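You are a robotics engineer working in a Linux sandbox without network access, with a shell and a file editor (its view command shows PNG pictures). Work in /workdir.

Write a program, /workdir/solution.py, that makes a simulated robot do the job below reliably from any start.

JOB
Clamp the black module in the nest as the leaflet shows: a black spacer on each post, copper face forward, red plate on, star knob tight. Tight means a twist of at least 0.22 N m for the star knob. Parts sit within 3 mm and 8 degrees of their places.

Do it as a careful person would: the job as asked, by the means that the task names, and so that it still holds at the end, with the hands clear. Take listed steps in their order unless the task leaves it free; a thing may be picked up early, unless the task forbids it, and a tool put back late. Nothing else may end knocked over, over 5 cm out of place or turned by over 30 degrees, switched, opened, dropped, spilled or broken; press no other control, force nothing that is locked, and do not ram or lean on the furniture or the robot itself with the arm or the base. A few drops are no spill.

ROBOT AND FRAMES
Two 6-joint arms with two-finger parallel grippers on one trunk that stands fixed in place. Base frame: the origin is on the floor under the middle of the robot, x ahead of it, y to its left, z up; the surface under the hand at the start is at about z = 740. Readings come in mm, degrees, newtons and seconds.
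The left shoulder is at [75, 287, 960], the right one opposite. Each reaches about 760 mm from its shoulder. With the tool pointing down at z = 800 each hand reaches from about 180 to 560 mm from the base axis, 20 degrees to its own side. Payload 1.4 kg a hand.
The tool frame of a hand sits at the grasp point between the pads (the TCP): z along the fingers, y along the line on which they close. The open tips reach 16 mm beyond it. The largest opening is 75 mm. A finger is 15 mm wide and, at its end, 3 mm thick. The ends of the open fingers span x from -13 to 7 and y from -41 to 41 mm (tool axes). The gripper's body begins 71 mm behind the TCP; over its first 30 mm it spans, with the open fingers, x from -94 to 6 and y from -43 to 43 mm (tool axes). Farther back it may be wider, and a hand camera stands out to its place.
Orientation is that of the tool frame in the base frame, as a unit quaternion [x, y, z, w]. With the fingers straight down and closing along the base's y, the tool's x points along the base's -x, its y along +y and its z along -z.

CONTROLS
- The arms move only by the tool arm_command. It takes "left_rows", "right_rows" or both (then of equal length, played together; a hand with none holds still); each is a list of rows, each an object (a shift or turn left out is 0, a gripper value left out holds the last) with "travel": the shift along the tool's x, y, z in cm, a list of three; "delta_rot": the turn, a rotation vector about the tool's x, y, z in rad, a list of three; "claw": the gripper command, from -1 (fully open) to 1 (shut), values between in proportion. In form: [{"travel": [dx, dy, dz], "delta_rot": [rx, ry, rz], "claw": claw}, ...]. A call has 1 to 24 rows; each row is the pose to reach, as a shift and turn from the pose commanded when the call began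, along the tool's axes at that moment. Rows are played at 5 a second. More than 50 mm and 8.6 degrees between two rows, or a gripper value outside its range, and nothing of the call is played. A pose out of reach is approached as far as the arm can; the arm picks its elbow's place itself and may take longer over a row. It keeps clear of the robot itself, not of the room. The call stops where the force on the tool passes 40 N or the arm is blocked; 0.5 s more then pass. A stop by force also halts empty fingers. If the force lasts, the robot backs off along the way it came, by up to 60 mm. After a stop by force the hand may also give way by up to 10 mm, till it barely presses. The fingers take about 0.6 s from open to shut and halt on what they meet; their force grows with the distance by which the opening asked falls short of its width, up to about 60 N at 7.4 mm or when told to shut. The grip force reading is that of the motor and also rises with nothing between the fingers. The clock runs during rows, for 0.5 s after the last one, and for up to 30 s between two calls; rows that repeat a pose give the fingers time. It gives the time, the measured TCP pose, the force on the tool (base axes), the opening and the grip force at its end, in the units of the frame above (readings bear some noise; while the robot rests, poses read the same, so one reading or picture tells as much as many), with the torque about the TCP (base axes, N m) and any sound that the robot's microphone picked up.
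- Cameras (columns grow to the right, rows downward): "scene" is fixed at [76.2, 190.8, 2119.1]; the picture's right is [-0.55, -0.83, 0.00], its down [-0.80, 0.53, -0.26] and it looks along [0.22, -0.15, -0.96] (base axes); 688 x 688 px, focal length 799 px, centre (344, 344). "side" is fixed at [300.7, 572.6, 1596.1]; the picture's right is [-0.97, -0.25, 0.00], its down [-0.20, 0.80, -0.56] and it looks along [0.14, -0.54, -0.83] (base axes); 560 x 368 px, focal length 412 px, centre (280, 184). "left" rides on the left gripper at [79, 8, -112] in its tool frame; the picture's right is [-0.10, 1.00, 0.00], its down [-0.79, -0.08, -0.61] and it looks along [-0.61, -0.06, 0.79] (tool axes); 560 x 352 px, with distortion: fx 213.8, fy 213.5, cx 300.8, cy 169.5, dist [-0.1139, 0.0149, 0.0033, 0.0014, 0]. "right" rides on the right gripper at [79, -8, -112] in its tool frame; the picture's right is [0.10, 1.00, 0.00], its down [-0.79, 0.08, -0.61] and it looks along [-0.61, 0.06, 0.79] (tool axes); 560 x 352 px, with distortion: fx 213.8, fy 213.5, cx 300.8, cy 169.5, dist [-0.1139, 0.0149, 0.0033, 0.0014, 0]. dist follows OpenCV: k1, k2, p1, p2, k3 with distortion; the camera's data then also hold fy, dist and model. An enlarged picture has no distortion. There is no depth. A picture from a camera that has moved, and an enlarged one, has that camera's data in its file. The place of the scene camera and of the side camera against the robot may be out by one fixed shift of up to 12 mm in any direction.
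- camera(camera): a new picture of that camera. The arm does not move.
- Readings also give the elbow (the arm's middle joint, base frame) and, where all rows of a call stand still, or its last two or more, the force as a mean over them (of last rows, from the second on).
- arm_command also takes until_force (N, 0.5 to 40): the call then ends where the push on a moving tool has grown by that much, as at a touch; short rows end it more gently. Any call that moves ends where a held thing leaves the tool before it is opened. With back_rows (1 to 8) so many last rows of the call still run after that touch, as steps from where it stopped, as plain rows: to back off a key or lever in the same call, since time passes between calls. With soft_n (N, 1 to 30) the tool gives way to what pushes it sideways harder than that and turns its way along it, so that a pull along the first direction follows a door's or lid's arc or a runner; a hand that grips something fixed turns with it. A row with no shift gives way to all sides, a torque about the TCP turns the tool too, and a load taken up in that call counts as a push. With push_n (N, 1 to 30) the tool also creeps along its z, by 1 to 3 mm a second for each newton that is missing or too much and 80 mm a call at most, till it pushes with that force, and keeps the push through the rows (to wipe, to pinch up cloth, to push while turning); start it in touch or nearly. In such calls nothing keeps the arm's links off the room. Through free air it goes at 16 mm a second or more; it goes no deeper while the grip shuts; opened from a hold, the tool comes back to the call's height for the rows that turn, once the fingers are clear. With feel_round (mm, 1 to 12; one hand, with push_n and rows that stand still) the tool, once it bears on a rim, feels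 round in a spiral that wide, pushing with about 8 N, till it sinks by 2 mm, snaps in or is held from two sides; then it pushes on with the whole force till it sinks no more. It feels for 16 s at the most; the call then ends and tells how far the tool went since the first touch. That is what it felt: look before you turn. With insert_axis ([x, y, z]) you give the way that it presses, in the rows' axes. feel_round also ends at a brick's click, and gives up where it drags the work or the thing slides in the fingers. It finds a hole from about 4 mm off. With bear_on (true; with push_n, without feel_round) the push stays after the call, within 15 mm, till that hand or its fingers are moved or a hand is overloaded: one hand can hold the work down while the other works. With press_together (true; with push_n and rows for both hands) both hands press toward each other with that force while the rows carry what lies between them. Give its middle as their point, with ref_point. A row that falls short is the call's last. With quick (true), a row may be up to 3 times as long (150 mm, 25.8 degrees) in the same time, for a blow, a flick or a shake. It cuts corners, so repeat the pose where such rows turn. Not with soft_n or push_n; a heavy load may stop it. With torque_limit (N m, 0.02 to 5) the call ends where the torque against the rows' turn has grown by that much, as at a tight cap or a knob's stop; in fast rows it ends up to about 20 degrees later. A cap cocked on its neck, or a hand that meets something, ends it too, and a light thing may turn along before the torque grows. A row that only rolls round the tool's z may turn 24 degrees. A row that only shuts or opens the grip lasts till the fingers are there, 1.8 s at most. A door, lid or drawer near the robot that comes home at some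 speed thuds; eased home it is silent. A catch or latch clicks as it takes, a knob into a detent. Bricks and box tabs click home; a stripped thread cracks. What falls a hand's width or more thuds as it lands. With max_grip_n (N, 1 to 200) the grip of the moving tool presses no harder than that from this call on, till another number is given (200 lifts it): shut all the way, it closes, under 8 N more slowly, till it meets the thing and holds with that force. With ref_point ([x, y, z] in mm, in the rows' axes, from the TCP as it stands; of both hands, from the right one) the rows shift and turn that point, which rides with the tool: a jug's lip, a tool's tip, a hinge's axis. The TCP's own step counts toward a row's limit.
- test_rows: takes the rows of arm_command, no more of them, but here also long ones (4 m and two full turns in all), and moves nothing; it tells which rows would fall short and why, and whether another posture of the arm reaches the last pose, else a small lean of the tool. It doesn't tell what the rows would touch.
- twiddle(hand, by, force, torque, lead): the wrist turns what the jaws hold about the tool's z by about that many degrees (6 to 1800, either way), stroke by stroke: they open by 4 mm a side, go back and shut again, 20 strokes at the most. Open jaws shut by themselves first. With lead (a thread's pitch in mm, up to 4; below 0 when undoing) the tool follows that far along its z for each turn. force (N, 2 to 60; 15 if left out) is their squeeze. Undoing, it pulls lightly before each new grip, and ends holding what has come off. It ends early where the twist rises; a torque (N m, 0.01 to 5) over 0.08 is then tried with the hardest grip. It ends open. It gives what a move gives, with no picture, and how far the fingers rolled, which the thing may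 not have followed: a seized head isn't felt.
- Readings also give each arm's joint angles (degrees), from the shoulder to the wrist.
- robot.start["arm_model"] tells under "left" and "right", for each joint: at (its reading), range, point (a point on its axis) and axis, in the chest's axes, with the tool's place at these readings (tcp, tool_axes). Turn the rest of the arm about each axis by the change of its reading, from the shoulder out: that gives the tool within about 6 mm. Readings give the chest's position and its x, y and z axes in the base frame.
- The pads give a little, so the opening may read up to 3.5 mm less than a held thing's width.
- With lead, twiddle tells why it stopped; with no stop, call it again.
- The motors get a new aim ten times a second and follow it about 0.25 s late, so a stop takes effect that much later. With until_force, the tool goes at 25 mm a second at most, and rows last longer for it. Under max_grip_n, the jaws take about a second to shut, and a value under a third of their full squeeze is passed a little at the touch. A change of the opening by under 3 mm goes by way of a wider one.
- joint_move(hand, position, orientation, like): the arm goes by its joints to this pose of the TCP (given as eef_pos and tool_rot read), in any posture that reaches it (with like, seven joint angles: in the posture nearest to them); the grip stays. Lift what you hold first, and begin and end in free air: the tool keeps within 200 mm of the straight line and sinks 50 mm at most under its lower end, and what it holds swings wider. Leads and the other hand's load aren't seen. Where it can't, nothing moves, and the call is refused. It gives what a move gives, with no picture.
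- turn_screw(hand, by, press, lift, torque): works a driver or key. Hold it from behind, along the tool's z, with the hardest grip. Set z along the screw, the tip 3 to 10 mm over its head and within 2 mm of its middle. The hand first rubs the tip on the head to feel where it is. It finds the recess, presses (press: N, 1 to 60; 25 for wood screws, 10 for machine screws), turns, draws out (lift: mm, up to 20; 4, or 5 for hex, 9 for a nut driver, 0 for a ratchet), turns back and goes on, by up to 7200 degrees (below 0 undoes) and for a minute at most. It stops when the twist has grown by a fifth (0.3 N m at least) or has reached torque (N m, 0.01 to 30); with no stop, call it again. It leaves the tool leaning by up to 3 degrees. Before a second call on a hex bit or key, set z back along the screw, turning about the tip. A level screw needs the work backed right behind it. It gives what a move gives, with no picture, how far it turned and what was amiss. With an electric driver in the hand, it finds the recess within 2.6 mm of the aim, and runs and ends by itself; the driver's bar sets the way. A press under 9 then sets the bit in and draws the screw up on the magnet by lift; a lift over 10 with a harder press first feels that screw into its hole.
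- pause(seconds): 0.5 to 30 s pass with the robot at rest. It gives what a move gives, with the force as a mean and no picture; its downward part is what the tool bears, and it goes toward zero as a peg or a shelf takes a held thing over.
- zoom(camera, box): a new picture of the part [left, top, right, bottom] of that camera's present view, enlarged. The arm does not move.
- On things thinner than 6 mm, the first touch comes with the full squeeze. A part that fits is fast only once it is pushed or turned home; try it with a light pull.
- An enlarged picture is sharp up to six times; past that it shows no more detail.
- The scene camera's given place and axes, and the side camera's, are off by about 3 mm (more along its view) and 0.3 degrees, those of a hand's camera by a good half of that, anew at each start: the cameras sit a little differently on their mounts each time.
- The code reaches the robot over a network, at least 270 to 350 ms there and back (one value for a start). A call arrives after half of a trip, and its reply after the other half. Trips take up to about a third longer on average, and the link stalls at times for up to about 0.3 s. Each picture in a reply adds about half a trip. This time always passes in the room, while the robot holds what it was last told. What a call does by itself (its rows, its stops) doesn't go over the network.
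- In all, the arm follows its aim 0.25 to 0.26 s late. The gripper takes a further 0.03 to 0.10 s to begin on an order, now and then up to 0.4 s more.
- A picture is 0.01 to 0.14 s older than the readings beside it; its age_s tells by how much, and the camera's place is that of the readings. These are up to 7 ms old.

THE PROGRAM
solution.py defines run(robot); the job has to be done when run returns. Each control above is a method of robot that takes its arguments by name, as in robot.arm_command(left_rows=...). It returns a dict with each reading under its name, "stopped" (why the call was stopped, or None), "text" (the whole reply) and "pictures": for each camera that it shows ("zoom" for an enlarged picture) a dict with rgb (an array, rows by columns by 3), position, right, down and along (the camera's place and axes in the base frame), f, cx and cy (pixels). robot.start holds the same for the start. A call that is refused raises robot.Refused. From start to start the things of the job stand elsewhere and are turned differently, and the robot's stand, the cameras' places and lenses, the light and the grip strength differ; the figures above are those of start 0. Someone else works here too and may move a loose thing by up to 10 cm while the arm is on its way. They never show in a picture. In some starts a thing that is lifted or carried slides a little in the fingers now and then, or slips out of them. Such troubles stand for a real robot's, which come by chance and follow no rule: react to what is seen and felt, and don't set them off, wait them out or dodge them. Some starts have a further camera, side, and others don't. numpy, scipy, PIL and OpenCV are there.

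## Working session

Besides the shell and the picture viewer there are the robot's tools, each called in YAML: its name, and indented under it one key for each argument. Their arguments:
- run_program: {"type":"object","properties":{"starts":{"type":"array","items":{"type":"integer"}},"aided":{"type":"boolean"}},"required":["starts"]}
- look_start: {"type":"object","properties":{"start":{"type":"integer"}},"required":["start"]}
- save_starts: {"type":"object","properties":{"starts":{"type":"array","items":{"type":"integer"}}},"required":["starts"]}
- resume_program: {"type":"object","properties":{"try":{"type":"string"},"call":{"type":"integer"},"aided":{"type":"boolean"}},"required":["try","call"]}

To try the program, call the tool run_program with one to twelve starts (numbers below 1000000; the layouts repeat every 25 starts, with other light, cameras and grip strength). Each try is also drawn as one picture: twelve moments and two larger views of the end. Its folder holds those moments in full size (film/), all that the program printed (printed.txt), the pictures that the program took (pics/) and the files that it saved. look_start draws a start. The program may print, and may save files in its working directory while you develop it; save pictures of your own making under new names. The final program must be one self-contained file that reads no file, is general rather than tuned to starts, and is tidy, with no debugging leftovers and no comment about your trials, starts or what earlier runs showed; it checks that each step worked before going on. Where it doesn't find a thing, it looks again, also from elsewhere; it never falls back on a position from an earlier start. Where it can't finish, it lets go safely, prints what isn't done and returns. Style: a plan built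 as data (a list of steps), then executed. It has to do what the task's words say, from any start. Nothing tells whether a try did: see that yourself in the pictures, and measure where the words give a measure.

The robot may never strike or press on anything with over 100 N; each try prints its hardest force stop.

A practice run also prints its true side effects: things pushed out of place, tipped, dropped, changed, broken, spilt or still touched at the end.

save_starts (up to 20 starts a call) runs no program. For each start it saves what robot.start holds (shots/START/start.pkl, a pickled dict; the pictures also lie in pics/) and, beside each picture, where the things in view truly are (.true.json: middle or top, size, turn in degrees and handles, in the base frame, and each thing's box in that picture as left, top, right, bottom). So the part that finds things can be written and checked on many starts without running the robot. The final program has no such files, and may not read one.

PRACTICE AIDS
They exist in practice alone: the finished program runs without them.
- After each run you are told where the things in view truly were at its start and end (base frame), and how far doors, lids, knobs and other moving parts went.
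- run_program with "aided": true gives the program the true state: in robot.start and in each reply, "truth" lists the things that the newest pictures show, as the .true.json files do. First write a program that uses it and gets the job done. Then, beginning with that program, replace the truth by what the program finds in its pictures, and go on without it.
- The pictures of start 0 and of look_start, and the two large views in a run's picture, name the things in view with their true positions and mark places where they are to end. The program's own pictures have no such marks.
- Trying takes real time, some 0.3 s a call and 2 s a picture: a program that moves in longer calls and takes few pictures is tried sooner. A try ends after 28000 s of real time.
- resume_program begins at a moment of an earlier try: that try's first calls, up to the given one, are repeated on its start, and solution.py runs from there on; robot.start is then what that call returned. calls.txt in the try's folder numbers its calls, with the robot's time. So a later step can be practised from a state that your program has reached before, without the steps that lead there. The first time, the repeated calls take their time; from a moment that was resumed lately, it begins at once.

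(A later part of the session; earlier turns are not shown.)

View /tmp/m.png

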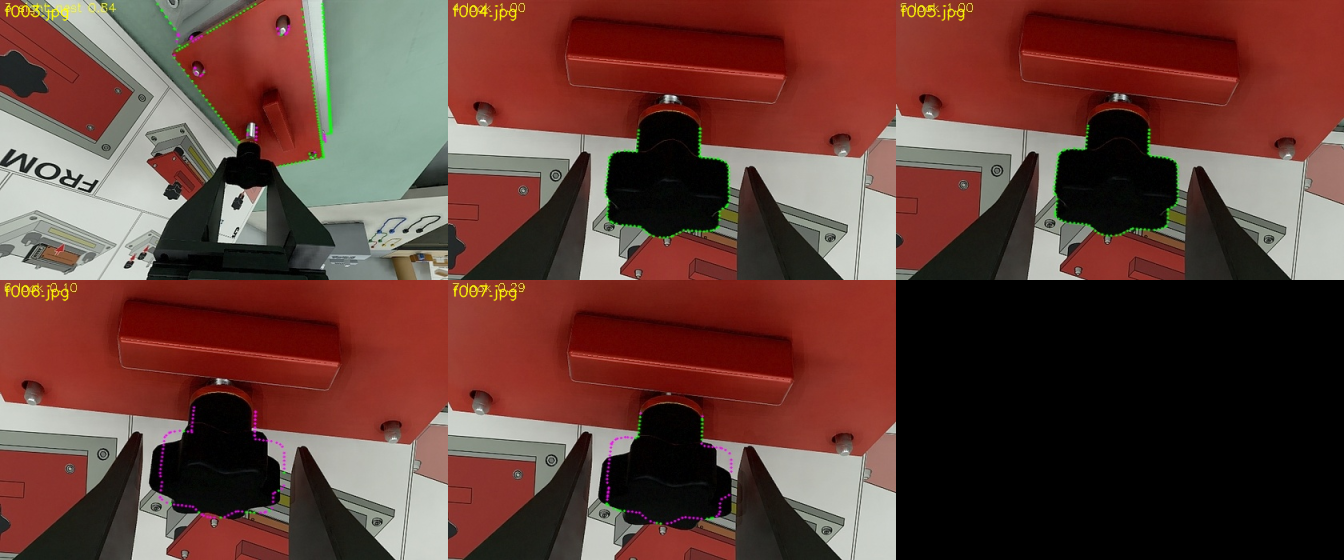

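```bash
cd /workdir && ls -la . src dev runs && wc -l src/*.py dev/*.py && cat src/10_geometry.py src/20_shapes.py src/25_parts.py
```

```text
.:
total 164
drwxr-xr-x  8 agent agent  4096 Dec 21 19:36 .
drwxr-xr-x 22 root  root   4096 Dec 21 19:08 ..
-rw-r--r--  1 agent agent 53939 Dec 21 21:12 build.py
drwxr-xr-x  2 agent agent  4096 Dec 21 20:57 dev
drwxr-xr-x  2 agent agent  4096 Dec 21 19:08 pics
drwxr-xr-x 22 agent agent  4096 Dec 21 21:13 runs
drwxr-xr-x 17 agent agent  4096 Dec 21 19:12 shots
-rw-r--r--  1 agent agent 73977 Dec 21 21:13 solution.py
drwxr-xr-x  2 agent agent  4096 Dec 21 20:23 src
drwxr-xr-x  3 agent agent  4096 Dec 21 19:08 start0

dev:
total 56
drwxr-xr-x 2 agent agent 4096 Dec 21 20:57 .
drwxr-xr-x 8 agent agent 4096 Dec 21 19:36 ..
-rw-r--r-- 1 agent agent 1668 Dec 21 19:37 ba.py
-rw-r--r-- 1 agent agent 4279 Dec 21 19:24 base0.py
-rw-r--r-- 1 agent agent  615 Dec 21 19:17 cam.py
-rw-r--r-- 1 agent agent 3092 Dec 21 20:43 debug.py
-rw-r--r-- 1 agent agent  461 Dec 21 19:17 kin.py
-rw-r--r-- 1 agent agent 1939 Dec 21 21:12 lib.py
-rw-r--r-- 1 agent agent  390 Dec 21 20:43 mk.py
-rw-r--r-- 1 agent agent  871 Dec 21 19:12 mont.py
-rw-r--r-- 1 agent agent  779 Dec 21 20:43 p1.py
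-rw-r--r-- 1 agent agent 1818 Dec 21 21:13 p2.py
-rw-r--r-- 1 agent agent  798 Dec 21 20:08 p_survey.py

runs:
total 88
drwxr-xr-x 22 agent agent 4096 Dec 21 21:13 .
drwxr-xr-x  8 agent agent 4096 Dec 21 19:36 ..
drwxr-xr-x  4 agent agent 4096 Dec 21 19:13 002_start5
drwxr-xr-x  4 agent agent 4096 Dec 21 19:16 003_start5
drwxr-xr-x  4 agent agent 4096 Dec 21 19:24 004_start3
drwxr-xr-x  4 agent agent 4096 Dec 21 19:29 005_start3
drwxr-xr-x  4 agent agent 4096 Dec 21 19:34 006_start5
drwxr-xr-x  4 agent agent 4096 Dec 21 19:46 007_start10
drwxr-xr-x  4 agent agent 4096 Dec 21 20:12 008_start1
drwxr-xr-x  4 agent agent 4096 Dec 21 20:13 008_start10
drwxr-xr-x  4 agent agent 4096 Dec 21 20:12 008_start13
drwxr-xr-x  4 agent agent 4096 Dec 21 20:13 008_start2
drwxr-xr-x  4 agent agent 4096 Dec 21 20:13 008_start4
drwxr-xr-x  4 agent agent 4096 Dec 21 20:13 008_start6
drwxr-xr-x  4 agent agent 4096 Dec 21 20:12 008_start8
drwxr-xr-x  4 agent agent 4096 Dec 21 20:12 008_start9
drwxr-xr-x  4 agent agent 4096 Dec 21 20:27 009_start3
drwxr-xr-x  4 agent agent 4096 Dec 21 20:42 010_start3
drwxr-xr-x  4 agent agent 4096 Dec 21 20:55 011_start10
drwxr-xr-x  4 agent agent 4096 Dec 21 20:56 011_start5
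drwxr-xr-x  4 agent agent 4096 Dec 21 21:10 012_start5
drwxr-xr-x  4 agent agent 4096 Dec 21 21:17 013_start5

src:
total 72
drwxr-xr-x 2 agent agent  4096 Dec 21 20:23 .
drwxr-xr-x 8 agent agent  4096 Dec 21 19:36 ..
-rw-r--r-- 1 agent agent  1765 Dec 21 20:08 10_geometry.py
-rw-r--r-- 1 agent agent  2913 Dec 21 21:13 20_shapes.py
-rw-r--r-- 1 agent agent  3835 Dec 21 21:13 25_parts.py
-rw-r--r-- 1 agent agent 10204 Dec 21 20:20 30_vision.py
-rw-r--r-- 1 agent agent 11743 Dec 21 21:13 40_arm.py
-rw-r--r-- 1 agent agent  8086 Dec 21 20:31 50_bench.py
-rw-r--r-- 1 agent agent  6966 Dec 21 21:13 60_planner.py
-rw-r--r-- 1 agent agent  9281 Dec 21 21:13 70_skills.py
   80 src/10_geometry.py
   64 src/20_shapes.py
   76 src/25_parts.py
  191 src/30_vision.py
  232 src/40_arm.py
  154 src/50_bench.py
  151 src/60_planner.py
  197 src/70_skills.py
   25 dev/ba.py
   78 dev/base0.py
   14 dev/cam.py
   52 dev/debug.py
   11 dev/kin.py
   38 dev/lib.py
    5 dev/mk.py
   14 dev/mont.py
   14 dev/p1.py
   31 dev/p2.py
   14 dev/p_survey.py
 1441 total
import itertools

import cv2
import numpy as np
from scipy.ndimage import binary_dilation, binary_erosion, binary_opening, label, maximum_filter
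from scipy.optimize import least_squares
from scipy.spatial import ConvexHull
from scipy.spatial.transform import Rotation

DEG = np.pi / 180
TABLE_Z = 740.0


class Trouble(Exception):
    """A step did not work; the text says what was seen or felt."""


# ---------------------------------------------------------------- poses (4 x 4, mm)

def rot(vector):
    return cv2.Rodrigues(np.asarray(vector, float))[0]


def rotvec(R):
    return Rotation.from_matrix(R).as_rotvec()


def pose(R=np.eye(3), t=(0, 0, 0)):
    T = np.eye(4)
    T[:3, :3], T[:3, 3] = R, t
    return T


def shift(x=0.0, y=0.0, z=0.0):
    return pose(t=(x, y, z))


def upright(x, y, z, yaw):
    return pose(rot([0, 0, yaw]), (x, y, z))


def inv(T):
    return pose(T[:3, :3].T, -T[:3, :3].T @ T[:3, 3])


def apply(T, points):
    return np.asarray(points, float) @ T[:3, :3].T + T[:3, 3]


def nudge(six):
    """The pose with this shift and rotation vector."""
    return pose(rot(six[3:]), six[:3])


def between(A, B):
    """Shift and rotation vector from pose A to pose B, in A's axes."""
    D = inv(A) @ B
    return np.r_[D[:3, 3], rotvec(D[:3, :3])]


def yaw_of(T):
    return np.arctan2(T[1, 0] - T[0, 1], T[0, 0] + T[1, 1])


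def tilt_of(T):
    return np.arccos(np.clip(T[2, 2], -1, 1))


def wrap(angle, period=2 * np.pi):
    return (angle + period / 2) % period - period / 2


def norm(v):
    return float(np.linalg.norm(v))


def spread(mm, degrees):
    """Standard deviations of a pose; each argument is one number or three."""
    return np.r_[np.broadcast_to(mm, 3), np.broadcast_to(degrees, 3) * DEG].astype(float)


# ---------------------------------------------------------------- shapes

GREEN, GREY, BLACK, YELLOW, RED, WHITE, COPPER, UNKNOWN = range(8)
TYPICAL_RGB = np.array([[100, 140, 110], [120, 124, 120], [10, 10, 10], [140, 140, 20],
                        [160, 35, 25], [190, 192, 188], [130, 75, 35], [0, 0, 0]], float)


class Solid:
    """A convex piece of one colour, perhaps with round holes (x, y, radius) along z."""

    def __init__(self, points, colour, holes=(), traced=True):
        points = np.asarray(points, float)
        hull = ConvexHull(points)
        self.planes = np.unique(hull.equations.round(6), axis=0)
        self.colour, self.holes, self.points = colour, holes, points[hull.vertices]
        self.middle = (points.min(0) + points.max(0)) / 2
        self.radius = np.linalg.norm(points - self.middle, axis=1).max()
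        edges = [points[np.delete(hull.simplices[i], k)]
                 for i, near in enumerate(hull.neighbors) for k, j in enumerate(near)
                 if i < j and hull.equations[i, :3] @ hull.equations[j, :3] < 0.9999]
        for x, y, radius in holes:
            for z in (points[:, 2].min(), points[:, 2].max()):
                rim = np.array([(u, v, z) for u, v in circle(x, y, radius, 16)])
                edges += list(np.stack([rim, np.roll(rim, 1, 0)], 1))
        self.edges = np.array(edges if traced else np.zeros((0, 2, 3)))

    def moved(self, T):
        """A copy at another pose, without its holes."""
        return Solid(apply(T, self.points), self.colour)

    def depth(self, eye, rays):
        """How far along each ray from the eye the solid begins (inf where it is missed)."""
        out = np.full(len(rays), np.inf)
        to = self.middle - eye
        near = np.flatnonzero(to @ to - (rays @ to) ** 2 / np.einsum("nc,nc->n", rays, rays) < self.radius ** 2)
        if not len(near):
            return out
        slope = self.planes[:, :3] @ rays[near].T + 1e-12
        cut = -(self.planes[:, :3] @ eye + self.planes[:, 3])[:, None] / slope
        enter = np.where(slope < 0, cut, -1e9).max(0)
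        leave = np.where(slope > 0, cut, 1e9).min(0)
        hit = (enter < leave) & (enter > 0)
        for x, y, radius in self.holes:
            off = [np.linalg.norm(eye[:2] + rays[near, :2] * t[:, None] - (x, y), axis=1)
                   for t in (enter, leave)]
            hit &= np.maximum(*off) > radius
        out[near[hit]] = enter[hit]
        return out


def circle(x, y, radius, count=24):
    angles = np.arange(count) * 2 * np.pi / count
    radius = radius * (1 + (np.pi / count) ** 2 / 3)
    return np.c_[x + radius * np.cos(angles), y + radius * np.sin(angles)]


def prism(outline, z0, z1, colour, **more):
    return Solid([(x, y, z) for x, y in outline for z in (z0, z1)], colour, **more)


def box(xs, ys, zs, colour, **more):
    return Solid(list(itertools.product(xs, ys, zs)), colour, **more)



# ---------------------------------------------------------------- the things of the job
# Each has its origin under its middle. The nest's x runs along it and its y to the back;
# a part has the nest's axes once it is in place.

DECK = 36.0
POSTS = [(x, y) for y in (29.0, -29.0) for x in (-65.0, 65.0)]
POST_TOP = DECK + 27.5
STUD, STUD_TOP = (0.0, 18.0), DECK + 39.5


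class Kind:
    """What a thing looks like (solids), the room it takes (bulk) and its symmetry (period)."""

    def __init__(self, name, solids, bulk, period=2 * np.pi):
        self.name, self.solids, self.bulk, self.period = name, solids, bulk, period
        self.corners = np.concatenate([s.points for s in bulk])
        self.height = self.corners[:, 2].max()
        self.radius = np.linalg.norm(self.corners[:, :2], axis=1).max()


def nest_kind():
    def pin(x, y, radius, top):
        rings = ((radius, DECK), (radius, top - 3), (radius - 1.2, top))
        return Solid([(u, v, z) for r, z in rings for u, v in circle(x, y, r, 12)], GREY)

    pins = [pin(x, y, 3, POST_TOP) for x, y in POSTS] + [pin(*STUD, 4, STUD_TOP)]
    block = box((-78, 78), (-44.6, 44), (7.3, DECK), GREY)
    solids = [box((-100, 100), (-54.9, 54.9), (7.2, 7.3), GREY), block,
              box((-50.7, 50.7), (-33.6, -2.5), (DECK - 1, DECK + 0.02), BLACK),
              box((-55, 55), (-44.7, -43.6), (16.5, 28.4), YELLOW)]
    return Kind("nest", solids + pins, [box((-100, 100), (-55, 55), (0, 8), GREY), block] + pins)


def leaflet_kind():
    def board(y0, y1, z0, z1, colour, **more):
        return Solid([(x, y + z * 0.51, z) for x in (-210, 210) for y in (y0, y1) for z in (z0, z1)], colour, **more)
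    return Kind("leaflet", [board(0, 2, 0, 100, WHITE), board(0, 2, 100, 265, UNKNOWN)], [board(0, 60, 0, 265, UNKNOWN)])


def module_kind():
    solids = [box((-45, 32.5), (-8.4, 10.1), (0, 41.55), BLACK), box((30, 45), (-2.4, 10.1), (0, 41.55), BLACK),
              box((-41.5, 41.5), (-7.1, 8.2), (40, 41.6), WHITE), box((31.9, 45.3), (-9.4, -2.5), (4, 41.58), WHITE),
              box((-44.9, 32), (-9.2, -8.3), (2, 40.5), WHITE), box((-44.3, 31.3), (-9.8, -8.4), (4, 37), COPPER)]
    return Kind("module", solids, [box((-45, 45), (-10, 10), (0, 42), BLACK)])


def plate_kind():
    holes = [(x, y, 4) for x, y in POSTS] + [(*STUD, 5)]
    solids = [box((-78, 78), (-39.9, 39.9), (0, 6), RED, holes=holes), box((-30, 30), (-15, -5), (6, 21), RED)]
    return Kind("plate", solids, solids)


def knob_kind():
    lobe = np.array([(20.1, 1.5), (18.6, 3.9), (12.8, 7.4)])
    lobe = np.r_[lobe, lobe * (1, -1)]
    lobes = [prism(np.r_[lobe, -lobe] @ rot([0, 0, k * np.pi / 3])[:2, :2].T, 22, 34, BLACK) for k in range(3)]
    shank = prism(circle(0, 0, 10.3), 3.5, 22, BLACK)
    solids = lobes + [shank, prism(circle(0, 0, 10.3), 0, 3.5, UNKNOWN)]
    bulk = [prism(circle(0, 0, 10.3, 8), 0, 22, BLACK), prism(circle(0, 0, 20, 12), 22, 34, BLACK)]
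    return Kind("knob", solids, bulk, np.pi / 3)


NEST, LEAFLET, MODULE, PLATE, KNOB = nest_kind(), leaflet_kind(), module_kind(), plate_kind(), knob_kind()
SPACER = Kind("spacer", [prism(circle(0, 0, 11, 32), 0, 15.8, BLACK)], [prism(circle(0, 0, 11, 12), 0, 16, BLACK)], 0.0)


def fingers(gap, colour=BLACK, pad=0.0):
    """The two fingers in the tool frame, grown by pad."""
    tip = [(5.2, 0, 16), (5.2, 2.6, 16), (-5.5, 0, 16), (-5.5, 2.6, 16), (5.7, 0, 14.5), (5.7, 3, 14.5), (-14.2, 0, 6)]
    middle = list(itertools.product((5.6, -28.2), (0.35, 7.6), (-11.2,)))
    root = list(itertools.product((6, -75), (5.4, 24.3), (-52,)))
    grow = pad * np.r_[np.eye(3), -np.eye(3)]
    pieces = [(np.array(points)[:, None] + grow).reshape(-1, 3) + (0, gap / 2, 0) for points in (tip + middle, middle + root)]
    return [Solid(points * (1, side, 1), colour) for side in (-1, 1) for points in pieces]
```

```bash
cd /workdir && cat src/30_vision.py src/40_arm.py
```

```text
# ---------------------------------------------------------------- fitting shapes to pictures

class View:
    """An undistorted picture and the pose of its camera."""

    def __init__(self, picture, T=None):
        self.rgb = np.asarray(picture["rgb"], np.float32)
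        self.f, self.centre = float(picture["f"]), np.array([picture["cx"], picture["cy"]], float)
        self.size = np.array(self.rgb.shape[1::-1])
        axes = np.array([picture["right"], picture["down"], picture["along"]], float).T
        self.given = pose(Rotation.from_matrix(axes).as_matrix(), picture["position"])
        self.T = self.given if T is None else T

    def project(self, points):
        local = apply(inv(self.T), points)
        return self.centre + self.f * local[..., :2] / np.maximum(local[..., 2:], 1e-3)

    def rays(self, pixels):
        flat = (np.asarray(pixels, float) - self.centre) / self.f
        return np.concatenate([flat, np.ones_like(flat[..., :1])], -1) @ self.T[:3, :3].T

    def inside(self, pixels, margin=0):
        return ((pixels > margin) & (pixels < self.size - margin)).all(-1)

    def sample(self, pixels, image=None):
        grid = (np.asarray(pixels) - 0.5).astype(np.float32)
        flat = grid.reshape(-1, grid.shape[-2], 2)
        out = cv2.remap(self.rgb if image is None else image, flat[..., 0], flat[..., 1],
                        cv2.INTER_LINEAR, borderMode=cv2.BORDER_REPLICATE)
        return out.reshape(grid.shape[:-1] + out.shape[2:])

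    def cast(self, pixels, scene):
        """Colour, depth and solid that each pixel should show; a scene lists (solids, pose)."""
        rays, eye = self.rays(pixels), self.T[:3, 3]
        colour, depth = np.full(len(rays), GREEN), np.full(len(rays), np.inf)
        owner = np.full(len(rays), -1)
        count = 0
        for solids, T in scene:
            local_eye, local_rays = apply(inv(T), eye), rays @ T[:3, :3]
            for solid in solids:
                d = solid.depth(local_eye, local_rays)
                nearer = d < depth
                colour[nearer], depth[nearer], owner[nearer] = solid.colour, d[nearer], count
                count += 1
        return colour, depth, owner


def chroma(rgb):
    total = rgb[..., :1] + rgb[..., 1:2] + rgb[..., 2:]
    return (rgb - total / 3) / (total + 30)


def edge_keys(colour_a, colour_b):
    """Weights on (log brightness, chroma) that make the step from colour a to b about +1."""
    step = chroma(TYPICAL_RGB[colour_b]) - chroma(TYPICAL_RGB[colour_a])
    keys = np.c_[np.zeros(len(step)), step / np.maximum((step ** 2).sum(1, keepdims=True), 1e-9)]
    dark = (colour_a == BLACK) | (colour_b == BLACK)
    keys[dark] = 0
    keys[dark, 0] = np.where(colour_a[dark] == BLACK, 1, -1)
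    return keys


def features(rgb):
    light = np.maximum(np.maximum(rgb[..., :1], rgb[..., 1:2]), rgb[..., 2:])
    return np.concatenate([np.log(light + 25), chroma(rgb)], -1)


class Outline:
    """Points on the edges of a body where a view should show a change of colour."""

    def __init__(self, view, solids, T, others, spacing=5.0, margin=4.0):
        ends = np.concatenate([s.edges for s in solids])
        owner = np.concatenate([[i] * len(s.edges) for i, s in enumerate(solids)])
        ahead = (apply(inv(view.T) @ T, ends)[..., 2] > 20).all(1)
        ends, owner = ends[ahead], owner[ahead]
        drawn = view.project(apply(T, ends))
        length = np.linalg.norm(drawn[:, 1] - drawn[:, 0], axis=1)
        total = np.r_[0, np.cumsum(np.minimum(length, 800))]
        marks = np.arange(spacing / 2, total[-1], spacing)
        edge = np.searchsorted(total, marks) - 1
        part = ((marks - total[edge]) / np.diff(total)[edge])[:, None]
        points = ends[edge, 0] * (1 - part) + ends[edge, 1] * part
        along = (drawn[edge, 1] - drawn[edge, 0]) / length[edge, None]
        pixels = view.project(apply(T, points))
        keep = view.inside(pixels, margin)
        points, along, pixels, owner = points[keep], along[keep], pixels[keep], owner[edge][keep]
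        normals = along[:, ::-1] * (1, -1)
        probes = pixels[:, None] + normals[:, None] * np.array([-margin, -0.3, 0.3, margin])[:, None]
        colour, depth, seen = (a.reshape(-1, 4) for a in view.cast(probes.reshape(-1, 2), [(solids, T)] + list(others)))
        own_depth = apply(inv(view.T) @ T, points)[:, 2]
        keep = ((seen[:, 1] == owner) != (seen[:, 2] == owner)) & (depth[:, 1:3].min(1) > own_depth - 4)
        keep &= (colour[:, 0] == colour[:, 1]) & (colour[:, 2] == colour[:, 3]) & (colour[:, 1] != colour[:, 2])
        keep &= (colour != UNKNOWN).all(1) & ~np.isin(colour, (GREY, WHITE)).all(1)
        self.view, self.points, self.normals = view, points[keep], normals[keep]
        self.colours = colour[keep, 1:3]
        self.keys = edge_keys(*self.colours.T)
        self.owner = owner[keep]

    def measure(self, T, reach):
        """How far (px) the picture's edge lies from each point, and its strength."""
        steps = np.arange(-reach - 4, reach + 5)
        pixels = self.view.project(apply(T, self.points))
        line = pixels[:, None] + self.normals[:, None] * steps[:, None]
        along = self.normals[:, None, ::-1] * (1.5, -1.5)
        rgb = sum(self.view.sample(line + k * along) for k in (-1, 0, 1)) / 3
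        level = np.einsum("nkc,nc->nk", features(rgb), self.keys)
        rise = (level[:, 4:] + level[:, 3:-1] - level[:, 1:-3] - level[:, :-4])[:, 2:-2] / 2
        peak = rise >= maximum_filter(rise, (1, 3))
        merit = np.minimum(rise, 0.6) * peak * (1 - 0.4 * np.abs(steps[4:-4]) / reach)
        best, rows = merit.argmax(1), np.arange(len(rgb))
        window = rgb[rows[:, None], best[:, None] + np.arange(1, 8)]
        change = np.diff(window, axis=1)
        slope = np.maximum(np.einsum("nkc,nc->nk", change, change[:, 1:-1].sum(1)), 0) ** 2 + 1e-9
        offset = steps[4:-4][best] + slope @ (np.arange(6) - 2.5) / slope.sum(1)
        return offset, (rise * peak)[rows, best]

    def slopes(self, T):
        """Pixels that each point moves across its edge for a nudge of the body."""
        M = inv(self.view.T) @ T
        local = apply(M, self.points)
        across = np.c_[self.normals, -(self.normals * local[:, :2]).sum(1) / local[:, 2]]
        across = (across * self.view.f / local[:, 2:]) @ M[:3, :3]
        return np.c_[across, np.cross(self.points, across)]


class Fit:
    """A body's pose, refined from a guess with given spread until its edges match the views."""

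    def __init__(self, views, solids, guess, sigma, others=(), start=None, reaches=(12, 6, 3, 3)):
        self.T = guess if start is None else start
        self.share, self.count, self.sigma = 0.0, 0, sigma
        for reach in reaches:
            self.outlines = [o for o in (Outline(v, solids, self.T, others) for v in views) if len(o.points)]
            if not self.outlines:
                self.share, self.count = 0.0, 0
                return
            offset, strength = map(np.concatenate, zip(*(o.measure(self.T, reach) for o in self.outlines)))
            J = np.concatenate([o.slopes(self.T) for o in self.outlines])
            trust = np.clip((strength - 0.15) / 0.3, 0, 1)
            step, prior = np.zeros(6), between(guess, self.T)
            for scale in np.geomspace(reach, max(0.6, reach / 6), 8):
                weight = trust / (1 + ((offset - J @ step) / scale) ** 2) ** 2 / (2.5 * scale) ** 2
                H = (J.T * weight) @ J + np.diag(sigma ** -2.0)
                step = np.linalg.solve(H, (J.T * weight) @ offset - prior / sigma ** 2)
            self.T = self.T @ nudge(step)
        self.miss = offset - J @ step
        self.good = (np.abs(self.miss) < 1.5) & (strength > 0.25)
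        self.count, self.share = int(self.good.sum()), float(self.good.mean())
        self.sigma = np.sqrt(np.diag(np.linalg.inv(H)))


def sweep(view, solids, guesses, others=(), reach=40):
    """Of the guessed poses, each slid across the picture by up to reach px, the best match."""
    cell = int(np.ceil(reach / 22))
    small = cv2.resize(view.rgb, None, fx=1 / cell, fy=1 / cell, interpolation=cv2.INTER_AREA)
    far = reach // cell
    slopes = np.concatenate(np.gradient(cv2.GaussianBlur(features(small), (0, 0), 1.0) * 3, axis=(1, 0)), -1)
    slopes = np.pad(slopes.astype(np.float32), ((far, far + 2), (far, far + 2), (0, 0)))
    best = (-1.0, guesses[0])
    for T in guesses:
        outline = Outline(view, solids, T, others, spacing=3.0 * cell + 3, margin=2.0)
        if len(outline.points) < 8:
            continue
        corners = (view.project(apply(T, outline.points)) / cell).astype(int)
        keys = np.c_[outline.keys * outline.normals[:, :1], outline.keys * outline.normals[:, 1:]].astype(np.float32)
        score = sum(np.clip(slopes[v:v + 2 * far + 1, u:u + 2 * far + 1] @ key, -0.2, 0.6)
                    for (u, v), key in zip(corners, keys)) / (len(keys) + 4) / 0.6
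        if score.max() > best[0]:
            slide = (np.array(np.unravel_index(score.argmax(), score.shape))[::-1] - far) * cell
            depth = apply(inv(view.T) @ T, outline.points.mean(0))[2]
            best = (float(score.max()), shift(*view.T[:3, :2] @ slide * depth / view.f) @ T)
    return best[1], best[0]


def agreement(view, solids, T, others=()):
    """The share of a body's pixels that are dark where it is black and red where it is red, and only there."""
    drawn = view.project(apply(T, np.concatenate([solid.points for solid in solids])))
    grid = np.stack(np.meshgrid(*np.linspace(drawn.min(0) - 8, drawn.max(0) + 8, 70).T), -1).reshape(-1, 2)
    grid = grid[view.inside(grid)]
    if len(grid) < 100:
        return 0.0
    colour, _, owner = view.cast(grid, [(solids, T)] + list(others))
    rgb = view.sample(grid)
    light = rgb.max(-1)
    own, around = (owner >= 0) & (owner < len(solids)) & (colour != UNKNOWN), ~np.isin(colour, (BLACK, UNKNOWN))
    if own.sum() < 20 or around.sum() < 20:
        return 0.0
    red = rgb[:, 0] > 2.2 * rgb[:, 1] + 10
    dark = (light < 0.5 * np.median(light[around])) & ~red
    return float(((dark == (colour == BLACK)) & (red == (colour == RED)) | (colour == COPPER) & ~dark)[own].mean())


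# ---------------------------------------------------------------- cameras and arms

JOINTS, AXES = [0, 1, 3, 4, 5, 6], [2, 1, 1, 1, 0, 2]
FRICTION = np.array([0.19, 0.75, 0.42, 0.32, 0.31, 0.27]) * DEG
FLEX = np.array([0, 0.05, 0.2, 0.3, 0.6, 0]) * DEG
DOWN = np.diag([-1.0, 1.0, -1.0])


def pointing(yaw, tilt):
    """Tool axes with the fingers down, leaning away from the hand's camera by tilt."""
    return rot([0, 0, yaw]) @ rot([0, -tilt, 0]) @ DOWN


def eased(count):
    """Fractions of a way that begin and end gently."""
    return (1 - np.cos(np.linspace(0, np.pi, count + 1)[1:])) / 2


class Camera:
    def __init__(self, robot, name):
        self.robot, self.name = robot, name
        picture = robot.start["pictures"][name]
        self.whole = View(picture)
        self.k1, self.k2 = np.asarray(picture.get("dist", (0, 0)))[:2]

    def picture(self, points=None, T=None):
        """A view enlarged to hold the points, for a camera at pose T; with no points, all of it."""
        size = self.whole.size
        middle, half = size / 2, size / 2
        if points is not None:
            local = apply(inv(self.whole.T if T is None else T), points)
            flat = np.clip(local[:, :2] / np.maximum(local[:, 2:], 10), -1.5, 1.5)
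            square = (flat ** 2).sum(1, keepdims=True)
            pixels = self.whole.centre + self.whole.f * flat * (1 + self.k1 * square + self.k2 * square ** 2)
            half = size / 2 * np.clip((np.ptp(pixels, axis=0) / size).max(), 1 / 6, 1)
            middle = np.clip((pixels.min(0) + pixels.max(0)) / 2, half, size - half)
        corners = np.r_[middle - half, middle + half].round().astype(int).tolist()
        return View(self.robot.zoom(camera=self.name, box=corners)["pictures"]["zoom"])


class Chain:
    """Closed-form kinematics of an arm, from the robot's description of it."""

    def __init__(self, model, chest):
        point, axis = np.array(model["point"])[JOINTS] + chest, np.array(model["axis"])[JOINTS]
        tool = pose(Rotation.from_matrix(np.transpose(model["tool_axes"])).as_matrix(), np.add(model["tcp"], chest))
        wrist = point[4] + axis[4] * ((point[5] - point[4]) @ axis[4])
        self.base = np.r_[point[0, :2], point[1, 2]]
        self.offset = norm(np.cross(point[1] - self.base, axis[1]))
        self.links = np.linalg.norm(np.cross(np.diff(np.r_[point[1:4], [wrist]], axis=0), axis[1]), axis=1)
        self.links[2] = norm(np.cross(point[3] - wrist, axis[4]))
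        self.wrist = apply(inv(tool), wrist)
        now = self.joints(tool)
        sense = np.sign([frame[:3, k] @ way for frame, k, way in zip(self.frames(now), AXES, axis)])
        room = (np.array(model["range"]) - np.array(model["at"])[:, None])[JOINTS] * DEG
        self.range = np.sort(now[:, None] + sense[:, None] * room, axis=1)

    def joints(self, T):
        """Joint angles for tool poses (any leading shape); a straight elbow where out of reach."""
        x, z = T[..., :3, 0], T[..., :3, 2]
        wrist = T[..., :3, :3] @ self.wrist + T[..., :3, 3] - self.base
        turn = np.arctan2(wrist[..., 1], wrist[..., 0])
        side = np.stack([-np.sin(turn), np.cos(turn), 0 * turn], -1)
        hand = np.arctan2(z[..., 0] * np.cos(turn) + z[..., 1] * np.sin(turn), z[..., 2]) % (2 * np.pi)
        upper, fore, last = self.links
        out = np.hypot(wrist[..., 0], wrist[..., 1]) - self.offset - last * np.sin(hand)
        up = wrist[..., 2] - last * np.cos(hand)
        span = out ** 2 + up ** 2
        elbow = np.arccos(np.clip((span - upper ** 2 - fore ** 2) / (2 * upper * fore), -1, 1))
        shoulder = np.arctan2(out, up) - np.arctan2(fore * np.sin(elbow), upper + fore * np.cos(elbow))
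        pivot = np.cross(side, z)
        roll = np.arctan2((np.cross(pivot, x) * z).sum(-1), (pivot * x).sum(-1))
        swing = -np.arcsin(np.clip((z * side).sum(-1), -1, 1))
        return np.stack([turn, shoulder, elbow, hand - shoulder - elbow, swing, roll], -1)

    def frames(self, q):
        """The frame after each joint; the last one is the tool's."""
        steps = [self.base, (self.offset, 0, 0)] + [(0, 0, length) for length in self.links] + [(0, 0, 0)]
        frames = [np.eye(4)]
        for step, axis, angle in zip(steps, np.eye(3)[AXES], q):
            frames.append(frames[-1] @ pose(rot(axis * angle), step))
        return frames[1:] + [frames[-1] @ shift(*-self.wrist)]

    def tool(self, q):
        return self.frames(q)[-1]

    def load(self, q):
        """The torque of the arm's weight about each joint, in N m."""
        frames = self.frames(q)
        weights = [(2, 12.0, frames[2][:3, 3]), (3, 8.0, frames[3][:3, 3]), (4, 6.0, frames[4][:3, 3]),
                   (5, 7.0, apply(frames[6], (-40, 0, -95)))]
        torque = np.zeros(6)
        for joint, axis in ((1, 1), (2, 1), (3, 1), (4, 0)):
            lever = sum(weight * (at - frames[joint][:3, 3]) for beyond, weight, at in weights if beyond > joint)
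            torque[joint] = (lever[0] * frames[joint][1, axis] - lever[1] * frames[joint][0, axis]) / 1000
        return torque

    def slack(self, q):
        """Degrees to the nearest limit of any joint or to a straight elbow."""
        limits = np.minimum(q - self.range[:, 0], self.range[:, 1] - q).min(-1)
        return np.minimum(limits, q[..., 2] - 14 * DEG) / DEG


class Arm:
    """One arm, steered by where its tool truly is rather than by where it is read."""

    def __init__(self, robot, name):
        self.robot, self.name = robot, name
        self.chain = Chain(robot.start["arm_model"][name], np.array(robot.start["chest position"]))
        self.camera = Camera(robot, name)
        self.errors = np.r_[np.zeros(9), FLEX]
        self.sightings = []
        self.held, self.grip = None, np.eye(4)
        self.read(robot.start)
        self.command, self.command_known = self.q.copy(), False
        self.given_mount = inv(self.chain.tool(self.q)) @ self.camera.whole.T
        self.mount = self.given_mount

    def read(self, reply):
        rotation = Rotation.from_quat(reply[self.name + "_tool_rot"]).as_matrix()
        self.q = self.chain.joints(pose(rotation, reply[self.name + "_eef_pos"]))
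        self.gap = float(reply[self.name + "_finger_gap"])
        self.force, self.moment = np.array(reply[self.name + "_wrist_force"]), np.array(reply[self.name + "_moment"])

    def truly(self, q, errors=None):
        """The tool's true pose at these readings; errors are a shift, joint offsets and flex."""
        errors = self.errors if errors is None else errors
        return shift(*errors[:3]) @ self.chain.tool(q + errors[3:9] + errors[9:] * self.chain.load(q))

    @property
    def T(self):
        return self.truly(self.q)

    def roughly(self, T):
        """Readings for many true poses, with the flex of a middling posture."""
        return self.chain.joints(shift(*-self.errors[:3]) @ T) - self.errors[3:9] - self.errors[9:] * (0, 9, 4, 0, 0, 0)

    def readings(self, T):
        q = self.roughly(T)
        return q + self.errors[9:] * ((0, 9, 4, 0, 0, 0) - self.chain.load(q))

    def calibrate(self):
        """Fits the arm's errors to its sightings: readings, each with the camera's true pose."""
        usual, sigma = np.r_[np.zeros(9), FLEX], np.r_[10, 10, 10, np.full(6, 2 * DEG), FLEX * 0.6 + 1e-6]

        def misses(scaled):
            errors = usual + scaled * sigma
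            off = [between(self.truly(q, errors), T @ inv(self.mount)) / spread(1, 0.3) for q, T in self.sightings]
            return np.concatenate(off + [scaled])

        self.errors = usual + sigma * least_squares(misses, (self.errors - usual) / sigma, loss="soft_l1", f_scale=2).x

    def look(self, points=None):
        view = self.camera.picture(points, self.T @ self.mount)
        self.q = self.chain.joints(view.given @ inv(self.given_mount))
        view.T = self.T @ self.mount
        return view

    def play(self, commands, gaps=None, **options):
        """Runs through these joint commands and openings; tells why it stopped, if it did."""
        gaps = [None] * len(commands) if gaps is None else np.broadcast_to(gaps, len(commands))
        steps, last = [], self.command
        for command, gap in zip(commands, gaps):
            way = between(self.chain.tool(last), self.chain.tool(command))
            count = 1 + int(max(norm(way[:3]) / 42, norm(way[3:]) / (7.8 * DEG)))
            steps += [(last + (command - last) * (i + 1) / count, gap) for i in range(count)]
            last = command
        for first in range(0, len(steps), 24):
            origin, rows = self.chain.tool(self.command), []
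            for command, gap in steps[first:first + 24]:
                way = between(origin, self.chain.tool(command))
                rows.append({"travel": (way[:3] / 10).tolist(), "delta_rot": way[3:].tolist()})
                if gap is not None:
                    rows[-1]["claw"] = float(np.clip(1 - gap / 37.5, -1, 1))
            reply = self.robot.arm_command(**{self.name + "_rows": rows}, **options)
            self.read(reply)
            self.command = command
            if reply["stopped"]:
                self.command, self.command_known = self.q.copy(), False
                return reply["stopped"]
        return None

    def jump(self, q):
        """Goes by the joints to these readings, which also settles what is commanded."""
        T = self.chain.tool(q)
        self.read(self.robot.joint_move(hand=self.name, position=T[:3, 3].tolist(),
                                        orientation=Rotation.from_matrix(T[:3, :3]).as_quat().tolist()))
        self.command, self.command_known = q, True

    def leading(self, path):
        """Commands that run ahead of a path of readings by the joints' friction."""
        lead, at, commands = self.command - self.q, self.q, []
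        short = np.abs(np.subtract(path, at)).max(0) < 2 * DEG
        proven = np.clip(lead, -2.5 * FRICTION, 2.5 * FRICTION) * short
        for q in path:
            moves, way = np.abs(q - at) > 0.06 * DEG, np.sign(q - at)
            lead = np.where(moves, way * np.where(proven * way > 0.8 * FRICTION, proven * way, FRICTION), lead)
            at = np.where(moves, q, at)
            commands.append(at + lead)
        return commands

    def line(self, goal, step=15.0, gap=None, **options):
        """Moves the tool straight to a true pose, at about step mm a row."""
        start = self.T
        way = between(start, goal)
        count = 1 + int(max(norm(way[:3]) / step, norm(way[3:]) / (5 * DEG)) + 0.7)
        path = [self.readings(start @ nudge(way * part)) for part in eased(count)]
        return self.play(self.leading(path), gap, **options)

    def reach(self, goal, tolerance=1.5, tries=3, step=15.0):
        for _ in range(tries):
            stopped = self.line(goal, step)
            if stopped or norm(self.T[:3, 3] - goal[:3, 3]) < tolerance:
                return stopped
        return None

    def trim(self, point, goal):
        """Brings a point of the tool over its goal with the wrist alone, shaking off its friction."""
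        def misses(q):
            T = self.truly(q)
            return np.r_[(apply(T, point) - apply(goal, point))[:2], rotvec(T[:3, :3] @ goal[:3, :3].T)[2]]

        now = misses(self.q)
        slopes = np.transpose([(misses(self.q + 1e-4 * np.eye(6)[i]) - now) / 1e-4 for i in (3, 4, 5)])
        command = np.r_[self.q[:3], self.q[3:] - np.linalg.solve(slopes, now)]
        shake = np.r_[0, 0, 0, 1.8 * FRICTION[3:]]
        return self.play([command + shake * size for size in (1, -0.9, 0.8, -0.7, 0.6, -0.5, 0.4, -0.3, 0)])

    def open(self, gap):
        return self.play([self.command] * 3, np.linspace(self.gap, gap, 3)[[1, 2, 2]])
```

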